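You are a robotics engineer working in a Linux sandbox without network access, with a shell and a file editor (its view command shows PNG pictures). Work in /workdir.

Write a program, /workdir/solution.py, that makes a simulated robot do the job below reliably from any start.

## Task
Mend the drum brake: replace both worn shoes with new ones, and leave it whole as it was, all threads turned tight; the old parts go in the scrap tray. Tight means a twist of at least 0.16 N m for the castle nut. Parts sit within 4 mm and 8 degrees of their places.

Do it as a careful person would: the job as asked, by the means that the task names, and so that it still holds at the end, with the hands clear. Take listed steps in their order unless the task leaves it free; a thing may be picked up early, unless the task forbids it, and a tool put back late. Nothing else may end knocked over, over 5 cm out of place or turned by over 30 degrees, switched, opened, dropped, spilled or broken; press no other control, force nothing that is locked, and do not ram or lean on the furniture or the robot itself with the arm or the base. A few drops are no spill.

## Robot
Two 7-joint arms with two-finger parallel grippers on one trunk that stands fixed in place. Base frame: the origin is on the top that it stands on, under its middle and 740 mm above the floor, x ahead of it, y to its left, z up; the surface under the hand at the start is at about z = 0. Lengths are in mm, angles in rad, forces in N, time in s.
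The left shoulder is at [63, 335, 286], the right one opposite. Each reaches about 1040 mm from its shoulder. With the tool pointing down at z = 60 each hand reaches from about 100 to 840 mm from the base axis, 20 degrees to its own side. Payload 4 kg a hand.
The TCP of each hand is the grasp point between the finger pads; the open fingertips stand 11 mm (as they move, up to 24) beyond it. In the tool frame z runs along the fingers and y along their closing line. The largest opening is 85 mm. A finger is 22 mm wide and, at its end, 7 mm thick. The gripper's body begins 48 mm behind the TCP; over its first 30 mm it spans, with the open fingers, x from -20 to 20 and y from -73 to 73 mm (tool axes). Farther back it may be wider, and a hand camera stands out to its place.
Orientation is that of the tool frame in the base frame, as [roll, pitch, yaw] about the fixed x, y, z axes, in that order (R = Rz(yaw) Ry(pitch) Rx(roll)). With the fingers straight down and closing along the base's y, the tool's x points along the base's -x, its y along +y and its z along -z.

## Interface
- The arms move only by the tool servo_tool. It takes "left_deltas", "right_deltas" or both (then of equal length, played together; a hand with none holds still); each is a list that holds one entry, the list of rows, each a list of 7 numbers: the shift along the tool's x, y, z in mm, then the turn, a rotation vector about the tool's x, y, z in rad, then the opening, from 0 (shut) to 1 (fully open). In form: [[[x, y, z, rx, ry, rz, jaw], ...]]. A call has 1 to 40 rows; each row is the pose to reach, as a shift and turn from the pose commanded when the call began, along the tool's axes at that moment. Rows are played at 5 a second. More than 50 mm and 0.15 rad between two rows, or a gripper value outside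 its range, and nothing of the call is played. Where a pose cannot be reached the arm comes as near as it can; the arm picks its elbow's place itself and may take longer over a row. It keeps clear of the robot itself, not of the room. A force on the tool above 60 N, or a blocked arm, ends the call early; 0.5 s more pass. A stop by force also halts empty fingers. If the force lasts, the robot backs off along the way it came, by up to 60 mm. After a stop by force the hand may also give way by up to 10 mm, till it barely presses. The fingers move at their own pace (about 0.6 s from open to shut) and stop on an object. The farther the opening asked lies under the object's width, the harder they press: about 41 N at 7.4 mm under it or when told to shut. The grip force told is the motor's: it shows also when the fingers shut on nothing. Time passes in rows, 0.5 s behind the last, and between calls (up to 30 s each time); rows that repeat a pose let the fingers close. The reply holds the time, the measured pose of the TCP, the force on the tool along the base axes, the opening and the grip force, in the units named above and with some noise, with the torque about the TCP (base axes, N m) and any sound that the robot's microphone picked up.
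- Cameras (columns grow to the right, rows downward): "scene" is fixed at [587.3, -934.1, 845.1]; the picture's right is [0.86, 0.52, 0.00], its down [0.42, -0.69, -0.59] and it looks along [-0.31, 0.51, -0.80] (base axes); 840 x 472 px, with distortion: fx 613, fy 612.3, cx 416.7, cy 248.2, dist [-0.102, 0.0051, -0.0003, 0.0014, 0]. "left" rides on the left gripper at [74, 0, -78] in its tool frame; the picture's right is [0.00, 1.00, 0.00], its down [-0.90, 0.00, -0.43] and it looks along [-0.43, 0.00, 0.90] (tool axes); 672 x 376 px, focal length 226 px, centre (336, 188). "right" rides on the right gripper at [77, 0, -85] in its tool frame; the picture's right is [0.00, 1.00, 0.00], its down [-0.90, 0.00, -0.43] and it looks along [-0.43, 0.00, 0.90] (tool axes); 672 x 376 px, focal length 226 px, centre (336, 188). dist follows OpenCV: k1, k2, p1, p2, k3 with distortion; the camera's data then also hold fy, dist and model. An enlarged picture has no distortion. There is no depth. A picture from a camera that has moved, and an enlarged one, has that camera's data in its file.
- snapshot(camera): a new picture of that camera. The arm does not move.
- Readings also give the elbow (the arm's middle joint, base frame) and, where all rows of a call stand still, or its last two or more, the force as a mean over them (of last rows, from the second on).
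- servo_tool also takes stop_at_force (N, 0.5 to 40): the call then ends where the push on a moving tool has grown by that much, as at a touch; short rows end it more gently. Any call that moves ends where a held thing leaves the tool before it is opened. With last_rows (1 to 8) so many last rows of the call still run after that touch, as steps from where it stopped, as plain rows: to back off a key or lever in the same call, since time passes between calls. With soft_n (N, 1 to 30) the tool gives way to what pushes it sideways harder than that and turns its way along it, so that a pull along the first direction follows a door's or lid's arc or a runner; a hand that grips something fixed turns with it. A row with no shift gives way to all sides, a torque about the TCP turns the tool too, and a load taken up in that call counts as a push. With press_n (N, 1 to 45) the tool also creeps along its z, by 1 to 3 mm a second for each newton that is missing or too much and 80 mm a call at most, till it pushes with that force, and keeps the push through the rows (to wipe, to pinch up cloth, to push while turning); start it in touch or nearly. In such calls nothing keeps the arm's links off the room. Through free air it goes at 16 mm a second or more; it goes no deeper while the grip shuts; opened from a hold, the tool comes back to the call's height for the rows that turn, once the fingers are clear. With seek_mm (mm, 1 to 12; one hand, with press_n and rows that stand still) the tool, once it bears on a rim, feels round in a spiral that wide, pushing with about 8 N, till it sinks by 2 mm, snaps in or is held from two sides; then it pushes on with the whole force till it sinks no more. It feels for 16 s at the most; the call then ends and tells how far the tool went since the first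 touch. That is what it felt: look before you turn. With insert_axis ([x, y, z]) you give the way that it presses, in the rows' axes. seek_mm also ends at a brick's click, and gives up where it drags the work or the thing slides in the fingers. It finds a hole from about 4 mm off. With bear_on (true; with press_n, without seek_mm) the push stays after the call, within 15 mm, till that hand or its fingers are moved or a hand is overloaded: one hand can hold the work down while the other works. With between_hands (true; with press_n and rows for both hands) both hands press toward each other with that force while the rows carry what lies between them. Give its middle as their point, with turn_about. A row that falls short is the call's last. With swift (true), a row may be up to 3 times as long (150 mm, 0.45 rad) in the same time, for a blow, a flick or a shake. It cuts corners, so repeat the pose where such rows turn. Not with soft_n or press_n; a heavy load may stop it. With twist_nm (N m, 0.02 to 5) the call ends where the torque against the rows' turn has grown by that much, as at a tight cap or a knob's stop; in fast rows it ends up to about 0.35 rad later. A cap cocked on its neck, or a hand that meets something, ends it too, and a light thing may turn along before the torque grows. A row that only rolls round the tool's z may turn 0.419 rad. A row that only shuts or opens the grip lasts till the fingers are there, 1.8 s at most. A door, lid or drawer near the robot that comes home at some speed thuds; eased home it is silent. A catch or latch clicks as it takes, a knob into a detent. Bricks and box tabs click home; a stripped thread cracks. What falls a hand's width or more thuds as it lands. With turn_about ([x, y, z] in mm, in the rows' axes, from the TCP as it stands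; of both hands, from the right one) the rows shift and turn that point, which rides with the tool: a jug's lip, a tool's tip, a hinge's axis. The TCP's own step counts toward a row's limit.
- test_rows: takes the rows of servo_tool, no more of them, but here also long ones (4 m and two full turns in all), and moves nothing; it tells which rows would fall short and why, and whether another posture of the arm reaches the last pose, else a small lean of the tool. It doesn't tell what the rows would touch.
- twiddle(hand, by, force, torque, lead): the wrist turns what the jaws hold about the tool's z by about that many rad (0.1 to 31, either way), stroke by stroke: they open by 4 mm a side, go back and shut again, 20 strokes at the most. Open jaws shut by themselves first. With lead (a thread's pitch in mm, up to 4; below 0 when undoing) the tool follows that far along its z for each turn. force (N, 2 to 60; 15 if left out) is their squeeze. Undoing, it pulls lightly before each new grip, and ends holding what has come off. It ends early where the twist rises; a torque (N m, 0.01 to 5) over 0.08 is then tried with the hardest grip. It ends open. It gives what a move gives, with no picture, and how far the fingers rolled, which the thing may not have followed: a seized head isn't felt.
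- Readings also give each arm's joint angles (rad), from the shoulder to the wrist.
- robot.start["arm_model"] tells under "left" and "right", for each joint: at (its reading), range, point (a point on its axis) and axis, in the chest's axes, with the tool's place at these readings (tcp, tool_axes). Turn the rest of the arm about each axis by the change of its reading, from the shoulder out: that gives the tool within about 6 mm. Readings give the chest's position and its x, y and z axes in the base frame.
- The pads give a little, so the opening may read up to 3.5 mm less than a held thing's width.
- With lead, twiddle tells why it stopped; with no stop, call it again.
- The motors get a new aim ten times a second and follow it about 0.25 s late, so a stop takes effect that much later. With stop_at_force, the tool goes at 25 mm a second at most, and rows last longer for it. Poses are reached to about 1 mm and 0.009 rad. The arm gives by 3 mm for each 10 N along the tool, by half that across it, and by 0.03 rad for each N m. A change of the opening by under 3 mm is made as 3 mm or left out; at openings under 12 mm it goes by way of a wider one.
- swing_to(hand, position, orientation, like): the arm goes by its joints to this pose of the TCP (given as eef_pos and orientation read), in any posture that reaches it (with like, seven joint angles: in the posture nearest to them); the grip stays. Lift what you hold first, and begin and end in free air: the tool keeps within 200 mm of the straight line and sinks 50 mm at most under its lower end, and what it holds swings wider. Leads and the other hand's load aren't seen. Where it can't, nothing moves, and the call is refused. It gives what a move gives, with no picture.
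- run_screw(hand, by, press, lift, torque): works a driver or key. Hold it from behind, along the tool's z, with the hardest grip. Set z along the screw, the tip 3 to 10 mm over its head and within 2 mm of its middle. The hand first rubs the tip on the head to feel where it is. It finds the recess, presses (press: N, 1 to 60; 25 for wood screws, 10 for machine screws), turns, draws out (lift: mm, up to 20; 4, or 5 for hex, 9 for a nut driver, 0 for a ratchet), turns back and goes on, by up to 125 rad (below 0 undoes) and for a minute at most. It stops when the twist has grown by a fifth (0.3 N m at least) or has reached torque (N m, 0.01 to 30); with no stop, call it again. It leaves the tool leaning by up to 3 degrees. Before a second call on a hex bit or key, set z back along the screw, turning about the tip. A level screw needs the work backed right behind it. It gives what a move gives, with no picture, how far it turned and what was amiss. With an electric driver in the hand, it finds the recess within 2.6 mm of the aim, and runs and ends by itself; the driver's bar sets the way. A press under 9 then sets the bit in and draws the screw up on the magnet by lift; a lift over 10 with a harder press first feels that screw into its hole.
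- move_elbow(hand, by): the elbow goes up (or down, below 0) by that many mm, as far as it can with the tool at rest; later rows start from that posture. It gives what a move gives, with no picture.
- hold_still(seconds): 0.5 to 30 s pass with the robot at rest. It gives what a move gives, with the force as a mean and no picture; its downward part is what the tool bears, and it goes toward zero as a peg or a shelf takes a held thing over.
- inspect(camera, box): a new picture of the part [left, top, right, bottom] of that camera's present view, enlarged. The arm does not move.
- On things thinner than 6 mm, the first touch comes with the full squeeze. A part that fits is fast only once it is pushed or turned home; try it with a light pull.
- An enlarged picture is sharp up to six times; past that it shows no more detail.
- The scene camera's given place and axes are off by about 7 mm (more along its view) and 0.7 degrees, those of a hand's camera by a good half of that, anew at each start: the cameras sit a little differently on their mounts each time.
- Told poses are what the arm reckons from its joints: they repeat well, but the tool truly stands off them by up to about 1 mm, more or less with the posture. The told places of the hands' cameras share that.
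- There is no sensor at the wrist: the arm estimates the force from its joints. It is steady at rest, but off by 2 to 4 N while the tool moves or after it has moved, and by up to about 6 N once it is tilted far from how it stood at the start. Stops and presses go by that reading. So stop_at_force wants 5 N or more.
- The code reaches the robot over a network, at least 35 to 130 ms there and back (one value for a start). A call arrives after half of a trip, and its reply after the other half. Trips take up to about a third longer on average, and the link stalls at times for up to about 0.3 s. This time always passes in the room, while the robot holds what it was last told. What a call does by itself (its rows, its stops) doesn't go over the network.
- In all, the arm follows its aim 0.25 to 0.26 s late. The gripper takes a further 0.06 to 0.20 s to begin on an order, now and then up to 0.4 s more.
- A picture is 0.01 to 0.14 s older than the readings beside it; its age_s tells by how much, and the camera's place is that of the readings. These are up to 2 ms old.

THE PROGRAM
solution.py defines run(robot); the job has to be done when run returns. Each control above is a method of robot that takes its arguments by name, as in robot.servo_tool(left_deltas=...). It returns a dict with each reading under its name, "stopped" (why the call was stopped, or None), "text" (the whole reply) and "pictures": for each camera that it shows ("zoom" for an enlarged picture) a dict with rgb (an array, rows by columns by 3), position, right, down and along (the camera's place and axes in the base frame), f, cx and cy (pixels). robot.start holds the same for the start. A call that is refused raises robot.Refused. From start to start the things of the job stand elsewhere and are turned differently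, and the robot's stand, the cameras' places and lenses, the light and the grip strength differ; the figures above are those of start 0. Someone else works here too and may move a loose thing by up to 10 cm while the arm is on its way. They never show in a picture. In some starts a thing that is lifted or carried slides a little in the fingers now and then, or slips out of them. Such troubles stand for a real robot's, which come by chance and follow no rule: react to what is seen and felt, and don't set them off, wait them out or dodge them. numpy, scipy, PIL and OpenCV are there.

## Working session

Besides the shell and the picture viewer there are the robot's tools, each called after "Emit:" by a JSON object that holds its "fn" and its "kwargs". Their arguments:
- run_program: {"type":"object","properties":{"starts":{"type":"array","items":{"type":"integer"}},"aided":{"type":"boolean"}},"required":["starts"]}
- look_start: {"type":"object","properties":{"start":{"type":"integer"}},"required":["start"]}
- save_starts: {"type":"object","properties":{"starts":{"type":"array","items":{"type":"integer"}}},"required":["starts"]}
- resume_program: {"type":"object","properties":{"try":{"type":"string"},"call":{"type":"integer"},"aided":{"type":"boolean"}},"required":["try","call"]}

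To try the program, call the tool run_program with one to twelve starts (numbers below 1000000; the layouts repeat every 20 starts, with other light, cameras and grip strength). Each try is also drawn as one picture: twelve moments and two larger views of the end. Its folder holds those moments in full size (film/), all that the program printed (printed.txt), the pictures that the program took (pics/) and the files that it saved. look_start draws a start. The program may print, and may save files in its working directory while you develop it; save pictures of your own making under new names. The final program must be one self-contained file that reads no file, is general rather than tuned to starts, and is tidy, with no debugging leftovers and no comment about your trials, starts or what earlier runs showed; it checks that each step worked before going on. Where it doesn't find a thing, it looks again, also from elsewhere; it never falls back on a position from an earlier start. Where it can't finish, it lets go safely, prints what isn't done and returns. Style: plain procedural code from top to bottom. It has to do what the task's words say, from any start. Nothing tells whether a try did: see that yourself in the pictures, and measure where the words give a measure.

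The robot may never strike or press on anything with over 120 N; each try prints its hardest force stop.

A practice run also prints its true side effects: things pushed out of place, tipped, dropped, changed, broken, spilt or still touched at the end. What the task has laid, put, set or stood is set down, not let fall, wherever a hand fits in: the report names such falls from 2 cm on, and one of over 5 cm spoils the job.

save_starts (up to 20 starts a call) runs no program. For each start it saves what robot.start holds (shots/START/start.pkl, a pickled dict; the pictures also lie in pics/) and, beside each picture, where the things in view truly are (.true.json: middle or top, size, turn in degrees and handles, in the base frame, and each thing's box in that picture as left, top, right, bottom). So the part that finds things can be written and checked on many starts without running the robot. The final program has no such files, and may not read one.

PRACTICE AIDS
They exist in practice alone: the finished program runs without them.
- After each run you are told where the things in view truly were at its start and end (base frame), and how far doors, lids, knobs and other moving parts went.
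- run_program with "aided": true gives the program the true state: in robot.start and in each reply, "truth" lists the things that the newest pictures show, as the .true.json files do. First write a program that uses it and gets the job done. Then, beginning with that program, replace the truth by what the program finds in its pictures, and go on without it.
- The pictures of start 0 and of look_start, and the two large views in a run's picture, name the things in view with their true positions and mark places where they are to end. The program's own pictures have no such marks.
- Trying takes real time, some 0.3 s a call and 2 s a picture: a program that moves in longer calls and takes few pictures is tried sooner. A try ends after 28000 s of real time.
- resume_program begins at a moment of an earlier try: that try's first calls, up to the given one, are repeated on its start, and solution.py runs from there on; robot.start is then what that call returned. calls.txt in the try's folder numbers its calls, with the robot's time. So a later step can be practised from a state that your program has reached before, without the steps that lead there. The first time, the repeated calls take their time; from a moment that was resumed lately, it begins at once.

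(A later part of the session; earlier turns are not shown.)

View /workdir/tmp/a.png

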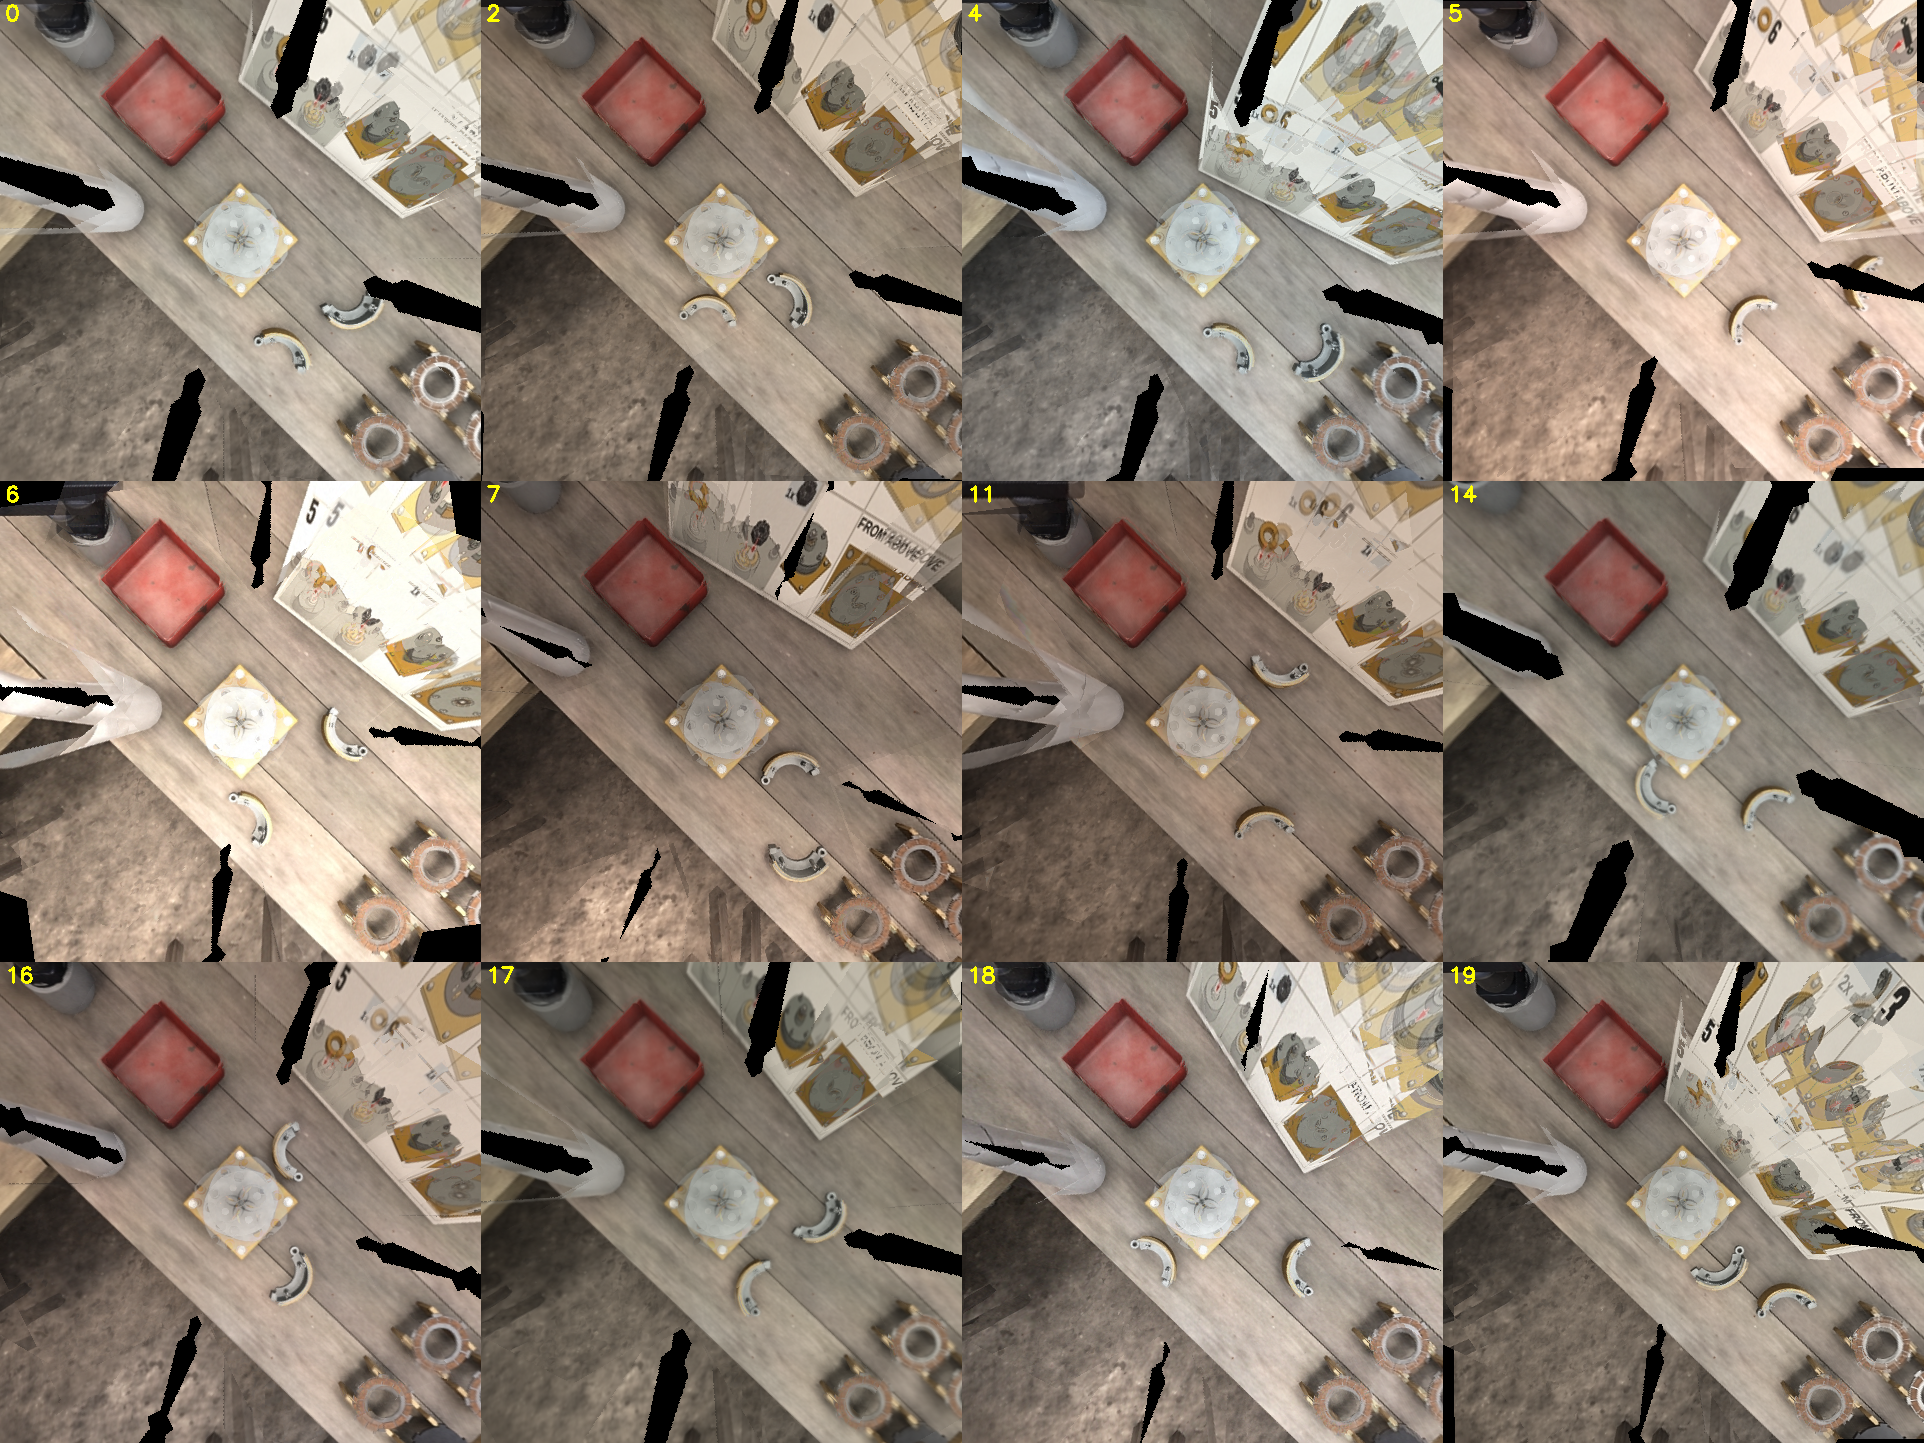

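View /workdir/tmp/b.png

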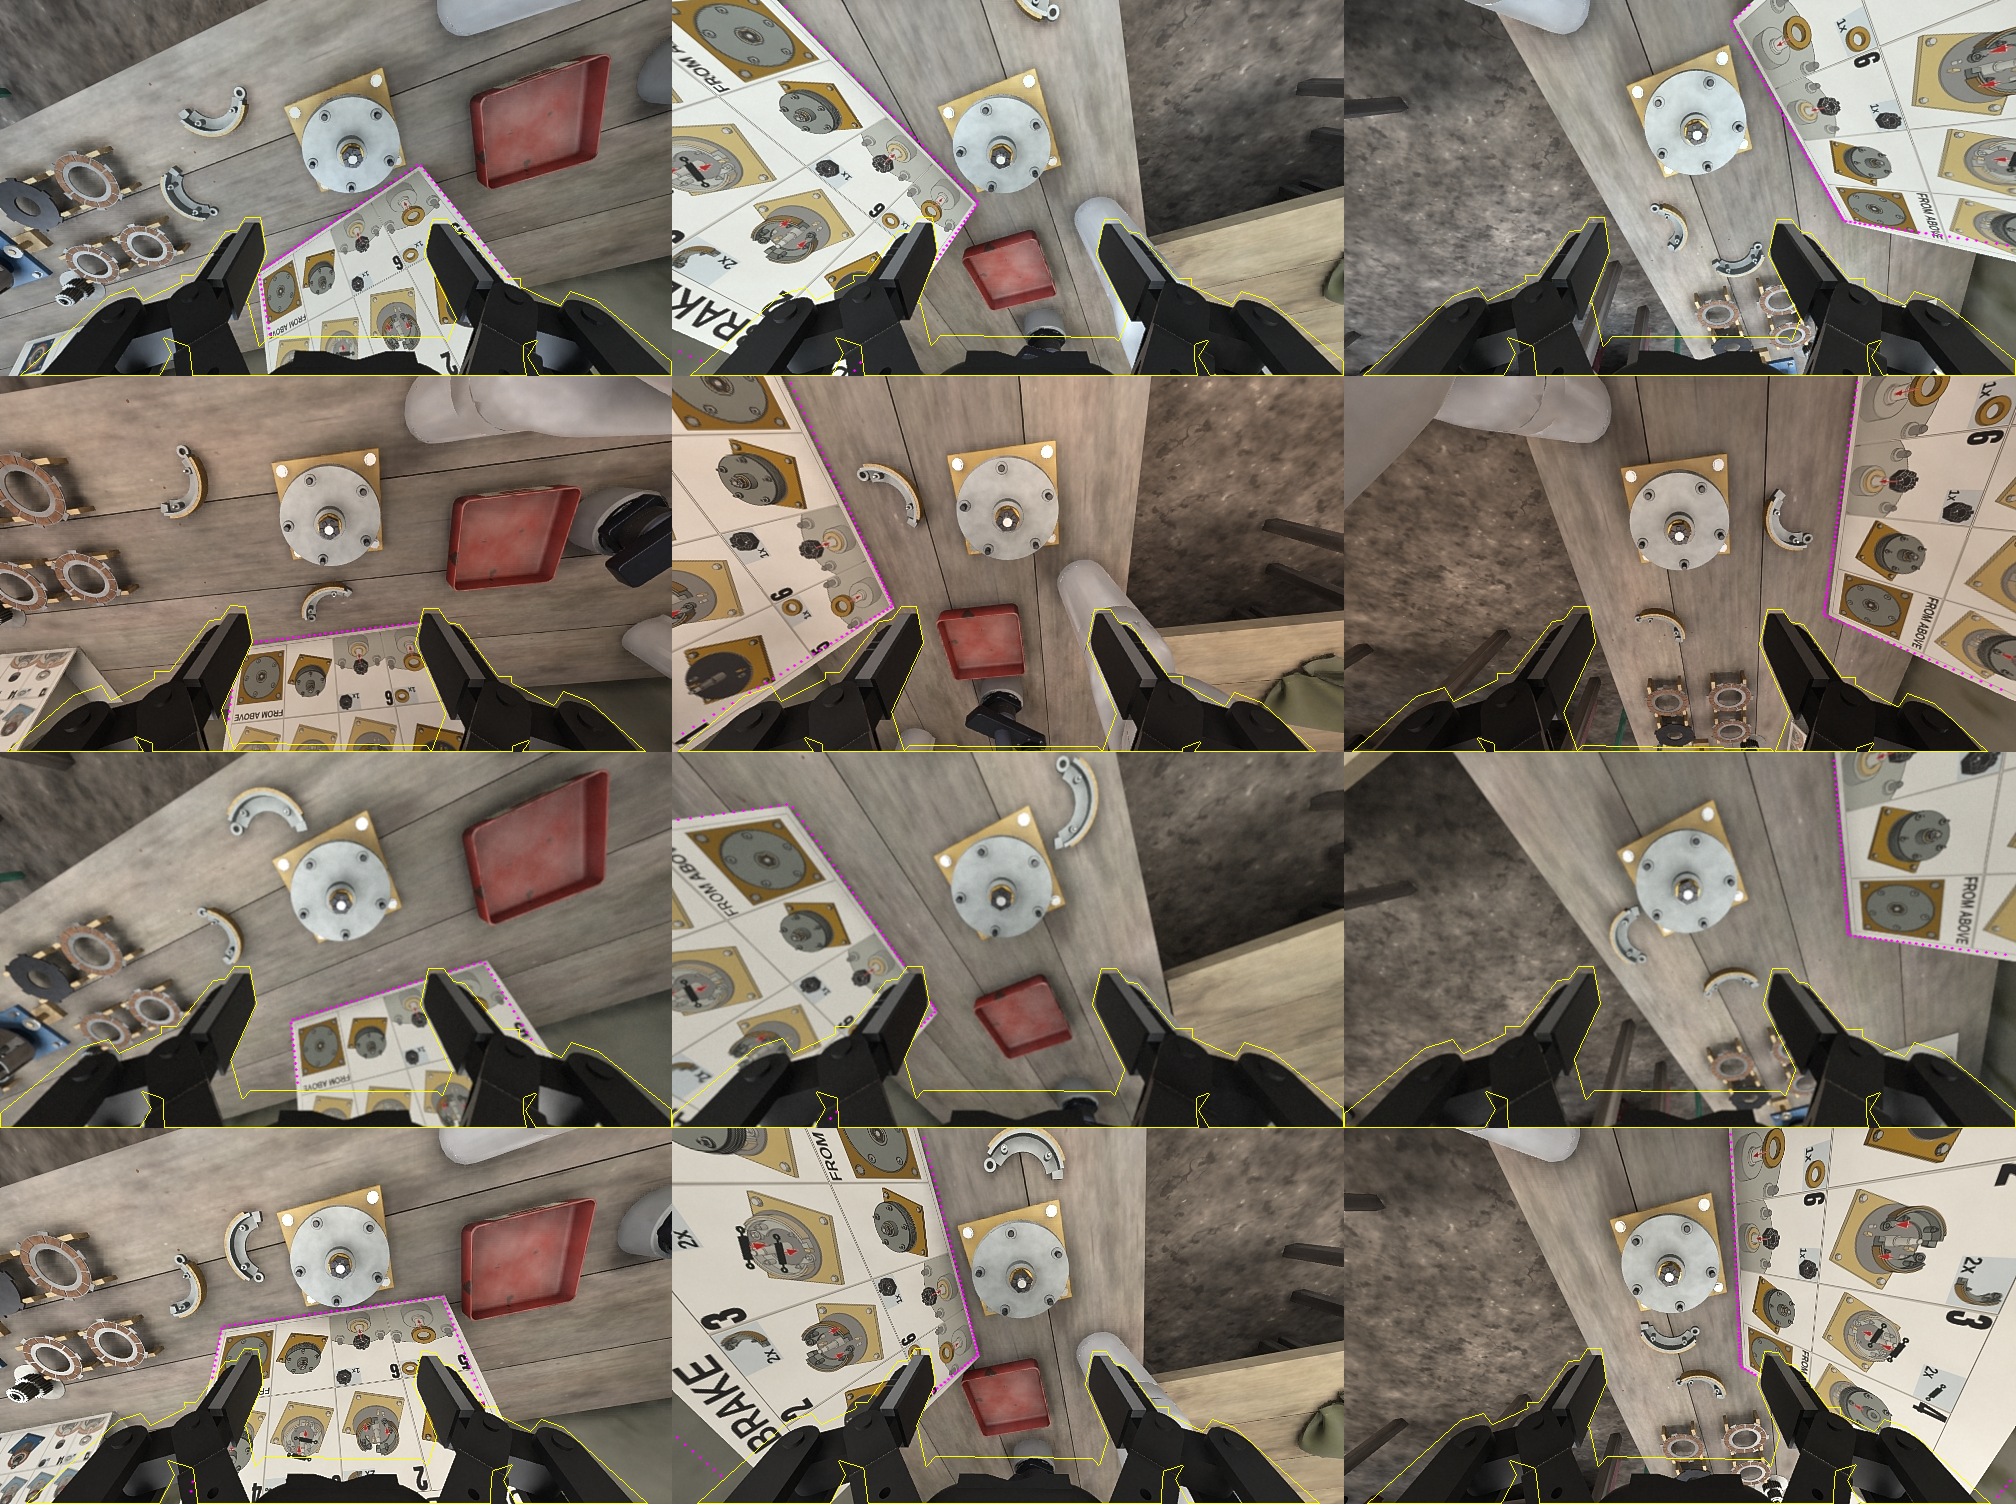

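```bash
cd /workdir; wc -l src/*.py dev/*.py; cat src/00_head.py src/10_geom.py src/20_parts.py
```

```text
   14 src/00_head.py
  141 src/10_geom.py
   79 src/20_parts.py
  247 src/30_vis.py
   96 src/40_move.py
   40 src/50_survey.py
   87 dev/base.py
   19 dev/e1.py
   14 dev/e2.py
   32 dev/e3.py
   22 dev/e4.py
   28 dev/e5.py
   11 dev/e6.py
   23 dev/e7.py
   24 dev/e8.py
   49 dev/f1.py
   37 dev/f2.py
   43 dev/f3.py
    8 dev/f4.py
   65 dev/freefit.py
   24 dev/g1.py
   19 dev/g2.py
   10 dev/g3.py
   22 dev/gview.py
   34 dev/lib.py
   34 dev/m1.py
    9 dev/m2.py
   33 dev/m3.py
   17 dev/m4.py
   17 dev/m5.py
   30 dev/meas.py
   26 dev/ortho.py
   14 dev/pk.py
    6 dev/t1.py
   11 dev/t2.py
   18 dev/t3.py
   17 dev/t4.py
   50 dev/tb.py
 1470 total
"""Replace both shoes of a drum brake, using the right arm and its hand camera."""
import functools
import itertools
import math

import cv2
import numpy as np
from scipy.ndimage import maximum_filter1d
from scipy.spatial.transform import Rotation

STATE = {'hand mount': np.eye(4), 'scene mount': np.eye(4)}
WORLD = {}


# ---------------------------------------------------------------- poses and solids

UP = np.array([0.0, 0.0, 1.0])
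ON_ITS_SIDE = np.array([[0.0, 0.0, 1.0], [1.0, 0.0, 0.0], [0.0, 1.0, 0.0]])


def unit(heading):
    return np.array([math.cos(math.radians(heading)), math.sin(math.radians(heading)), 0.0])


def wrap(angle, period=360.0):
    return (angle + period / 2) % period - period / 2


def pose(position=(0, 0, 0), yaw=0.0, pitch=0.0, roll=0.0):
    """A 4 x 4 pose from a position and angles in degrees."""
    T = np.eye(4)
    T[:3, :3] = Rotation.from_euler('ZYX', [yaw, pitch, roll], degrees=True).as_matrix()
    T[:3, 3] = position
    return T


def carry(T, points):
    return np.asarray(points, float) @ T[:3, :3].T + T[:3, 3]


def shifted(T, by):
    return pose(by) @ T


def yaw_of(T):
    return math.degrees(math.atan2(T[1, 0], T[0, 0]))


def tilt_of(T):
    return math.degrees(math.acos(np.clip(T[2, 2], -1, 1)))


def nudge(step):
    """The small motion given by three shifts in mm and three turns in degrees."""
    T = np.eye(4)
    T[:3, :3] = Rotation.from_rotvec(np.radians(step[3:6])).as_matrix()
    T[:3, 3] = step[:3]
    return T


def disc(at, radius, z0, z1, bore=0.0, arc=None, show='tbs', axes=np.eye(3)):
    """An upright cylinder, tube or sector. show names its sharp edges: top, bottom, sides."""
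    return dict(at=np.array(at[:2], float), radius=radius, bore=bore, arc=arc, z=(z0, z1), show=show, axes=axes)


def prism(corners, z0, z1, show='tbs', axes=np.eye(3)):
    """An upright prism over a convex outline."""
    corners = np.array(corners, float)[:, :2]
    sides = np.roll(corners, -1, 0) - corners
    normals = sides[:, ::-1] * [1, -1] / np.linalg.norm(sides, axis=1, keepdims=True)
    normals *= np.sign(((corners - corners.mean(0)) * normals).sum(1))[:, None]
    return dict(corners=corners, normals=normals, z=(z0, z1), show=show, axes=axes)


def block(at, length, width, z0, z1, yaw=0.0, **more):
    outline = np.array([[1, 1, 0], [-1, 1, 0], [-1, -1, 0], [1, -1, 0]]) * [length / 2, width / 2, 0]
    return prism(carry(pose((at[0], at[1], 0), yaw), outline), z0, z1, **more)


def hexagon(at, flats, z0, z1, yaw=0.0, **more):
    return prism([at[:2] + flats / math.sqrt(3) * unit(yaw + 30 + 60 * k)[:2] for k in range(6)], z0, z1, **more)


def distance(solids, points):
    """How far the points lie outside the solids; below zero inside."""
    nearest = np.full(points.shape[:-1], 1e4)
    for s in solids:
        P = points @ s['axes']
        if 'corners' in s:
            across = functools.reduce(np.maximum, [(P[..., 0] - c[0]) * n[0] + (P[..., 1] - c[1]) * n[1]
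                                                   for c, n in zip(s['corners'], s['normals'])])
        else:
            x, y = P[..., 0] - s['at'][0], P[..., 1] - s['at'][1]
            r = np.sqrt(x * x + y * y)
            across = np.maximum(r - s['radius'], s['bore'] - r) if s['bore'] else r - s['radius']
            if s['arc']:
                a, b = unit(s['arc'][0]), unit(s['arc'][1])
                across = np.maximum(across, np.maximum(x * a[1] - y * a[0], y * b[0] - x * b[1]))
        along = np.maximum(s['z'][0] - P[..., 2], P[..., 2] - s['z'][1])
        corner = np.sqrt(np.maximum(across, 0) ** 2 + np.maximum(along, 0) ** 2)
        nearest = np.minimum(nearest, corner + np.minimum(np.maximum(across, along), 0))
    return nearest


def outline(s, gap):
    """Points round a solid's ground plan, their outward normals, and its corners."""
    points, normals, straight = [], [], []
    if 'corners' in s:
        straight = list(zip(s['corners'], np.roll(s['corners'], -1, 0), s['normals']))
    else:
        a0, a1 = s['arc'] or (0, 360)
        for r, sign in ((s['radius'], 1), (s['bore'], -1)):
            count = max(12, int(math.radians(a1 - a0) * r / gap)) if r else 0
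            angles = np.radians(a0 + (a1 - a0) * (np.arange(count) + 0.5) / max(count, 1))
            out = np.stack([np.cos(angles), np.sin(angles)], -1)
            points.append(s['at'] + r * out)
            normals.append(sign * out)
        for a, side in zip(s['arc'] or (), (-90, 90)):
            straight.append((s['at'] + s['bore'] * unit(a)[:2], s['at'] + s['radius'] * unit(a)[:2], unit(a + side)[:2]))
    for a, b, normal in straight:
        count = max(2, int(np.linalg.norm(b - a) / gap))
        points.append(a + np.outer((np.arange(count) + 0.5) / count, b - a))
        normals.append(np.tile(normal, (count, 1)))
    return np.vstack(points), np.vstack(normals), [end for a, b, _ in straight for end in ((a, b) if 'at' in s else (a,))]


def edges(solids, eye, gap):
    """Points on the sharp edges and contours of the solids as seen from eye, and the edges' directions."""
    rows = []
    for number, s in enumerate(solids):
        flat, normals, corners = outline(s, gap)
        local = []
        for letter, z, sign in (('t', s['z'][1], 1), ('b', s['z'][0], -1)):
            if letter in s['show']:
                ones = np.ones((len(flat), 1))
                local.append(np.hstack([flat, z * ones, normals[:, ::-1] * [-1, 1], 0 * ones, normals, sign * ones]))
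        if 's' in s['show']:
            middle = s['corners'].mean(0) if 'corners' in s else s['at']
            if not corners:
                x, y = (eye @ s['axes'])[:2] - middle
                if math.hypot(x, y) > 1.5 * s['radius']:
                    spread = math.degrees(math.acos(s['radius'] / math.hypot(x, y)))
                    corners = [middle + s['radius'] * unit(math.degrees(math.atan2(y, x)) + k * spread)[:2] for k in (-1, 1)]
            count = max(1, int((s['z'][1] - s['z'][0]) / gap))
            for c in corners:
                out = (c - middle) / np.linalg.norm(c - middle)
                local.append([[*c, z, 0, 0, 1, *out, 0] for z in np.interp(np.arange(count) + 0.5, (0, count), s['z'])])
        if local:
            turned = np.vstack(local).reshape(-1, 3, 3) @ s['axes'].T
            rows.append(np.hstack([turned.reshape(-1, 9), np.full((len(turned), 1), number)]))
    rows = np.vstack(rows)
    rows = rows[distance(solids, rows[:, :3] + 0.5 * rows[:, 6:9]) > 0.2]
    return rows[:, :3], rows[:, 3:6], rows[:, 6:]


# ---------------------------------------------------------------- the parts, each in its own frame

def finger_solids(opening):
    """Pads, fingers and links of the gripper in the tool's frame."""
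    half, tip = opening / 2, tip_reach(opening)
    solids = []
    for side in (1, -1):
        for width, corners in (
                (11.2, [(half, tip), (half + 7.3, tip), (half + 7.3, tip - 38), (half, tip - 38)]),
                (8, [(half + 7, tip - 5), (half + 14.5, tip - 7), (half + 14.5, tip - 42), (half + 7, tip - 42)]),
                (8, [(half + 7, tip - 34), (half + 14.5, tip - 34), (half + 26, tip - 45), (half + 7, tip - 50)]),
                (14, [(half + 20, tip - 48), (half + 26, tip - 44), (half + 31, tip - 47), (66 + half / 4, -66 - half / 2),
                      (58, -76 - half / 2)]),
                (14, [(half + 1.5, tip - 39), (half + 14, tip - 39), (20, -80), (7, -80)]),
                (19, [(half * 0.6 + 3, -42), (half * 0.6 + 17, -42), (20, -84), (7, -84)]),
                (15, [(0, -48), (22, -48), (43, -84), (0, -84)])):
            solids.append(prism(np.array(corners) * [side, 1], -width, width, axes=ON_ITS_SIDE))
    return solids


def tip_reach(opening):
    """How far the fingertips stand beyond the TCP."""
    return math.sqrt(57.5 ** 2 - (opening / 2 - 5.5) ** 2) - 33.0


def hand_solids(opening):
    """The fingers with the gripper's body, its camera and the wrist."""
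    return finger_solids(opening) + [
        disc((0, 0), 40, -310, -98), block((-46, 0), 24, 36, -123, -84), block((66, 0), 60, 36, -125, -80),
        block((55, 0), 46, 92, -172, -133), block((0, 0), 40, 86, -100, -80)]


def both(make):
    return make(1) + make(-1)


PLATE = [block((0, 0), 160.3, 160.3, 0, 8.5, show='t')] + \
    [s for x in (66.7, -66.7) for y in (66.7, -66.7) for s in (disc((x, y), 8.3, 8.5, 10.2, show='t'), disc((x, y), 6.5, 10, 16, show=''))]
BACKPLATE = [disc((0, 0), 69.5, 41, 45, show='t'), disc((0, 0), 30, 8, 41, show='')]
SPINDLE = [disc((0, 0), 10.5, 45, 75.6, show='ts'), disc((0, 0), 7.5, 75.6, 104, show='s'),
           disc((0, 0), 6, 104, 123, show='s'), disc((0, 0), 5, 123, 124.1, show='t')]
ANCHORS = both(lambda k: [disc((13.6 * k, 48.55 * k), 4, 45, 57, show='s'), disc((13.6 * k, 48.55 * k), 2.9, 57, 58.2, show='t'),
                          block((3.2 * k, -50.8 * k), 5, 13, 45, 58, show='t')])
BRAKE = PLATE + BACKPLATE + SPINDLE + ANCHORS
SHOE = [disc((0, 0), 53.3, 0, 5.1, bore=36.1, arc=(-68.2, 64.5), show='t'),
        disc((0, 0), 57.9, 0, 22.2, bore=53.2, arc=(-68.2, 63.9), show='t'),
        disc((0, 0), 62, 1, 21.2, bore=57.9, arc=(-62, 57.9), show='t'),
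        disc((13.6, 48.55), 8.6, 0, 8, bore=4.8, show='t'),
        disc((0, 0), 57.9, 0, 12.2, bore=42, arc=(-80.2, -68.1), show='t')] + \
    both(lambda k: [disc((33.2, 30.2 * k), 4.8, 5, 19.4, show='ts'), disc((33.2, 30.2 * k), 2.2, 19.4, 26.2, show='s'),
                    disc((33.2, 30.2 * k), 1.2, 26.2, 27.3, show='t')])
SPRING = [disc((0, 0), 5.75, -22, 22, axes=ON_ITS_SIDE, show='s'), disc((0, 0), 1.1, -28, 28, axes=ON_ITS_SIDE, show='s')] + \
    both(lambda k: [disc((33.2 * k, 0), 5.8, -1.3, 1.3, bore=3.4, show='t')])
DRUM = [disc((0, 0), 67, 27, 33.2, bore=8.2, show='t'), disc((0, 0), 67.3, 0.5, 27, bore=63, show='b'),
        disc((0, 0), 19.6, 33, 53.9, bore=8.3, show='ts')] + \
    [s for at in (56 * unit(72 * k) for k in range(5)) for s in (
        disc(at, 7.3, 33, 36.7, show='t'), disc(at, 3.8, 36.7, 49, show='s'), disc(at, 3, 49, 50.4, show='t'))]
WASHER = [disc((0, 0), 15, 0.3, 5.8, bore=8.2, show='tb')]
NUT = [hexagon(np.zeros(2), 24.1, 0, 11.5)] + [block(9.1 * unit(60 * k), 4.1, 4.1, 11.5, 15.2, 60 * k, show='t') for k in range(6)]
TRAY = both(lambda k: [block((0, 78.5 * k), 169, 2.5, 0, 34.5, show='t'), block((83.5 * k, 0), 2.5, 159, 0, 34.5, show='t')]) + \
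    [block((0, 0), 169, 159, 0, 4, show='')]
LEAFLET = [prism([(-96, 0), (91, 265), (96, 261), (96, 0)], -210, 210, show='tbs', axes=ON_ITS_SIDE)]
SHAPES = dict(brake=BRAKE, shoe=SHOE, spring=SPRING, drum=DRUM, washer=WASHER, nut=NUT, tray=TRAY, leaflet=LEAFLET)
STACK = dict(drum=47.0, washer=101.0, nut=107.0)


def kind(name):
    return name.split()[-1]


def shape(name):
    return SHAPES[kind(name)]


def others(name=None):
    """The shapes and poses of all known things but one."""
    return [(shape(other), T) for other, T in WORLD.items() if other != name]
```

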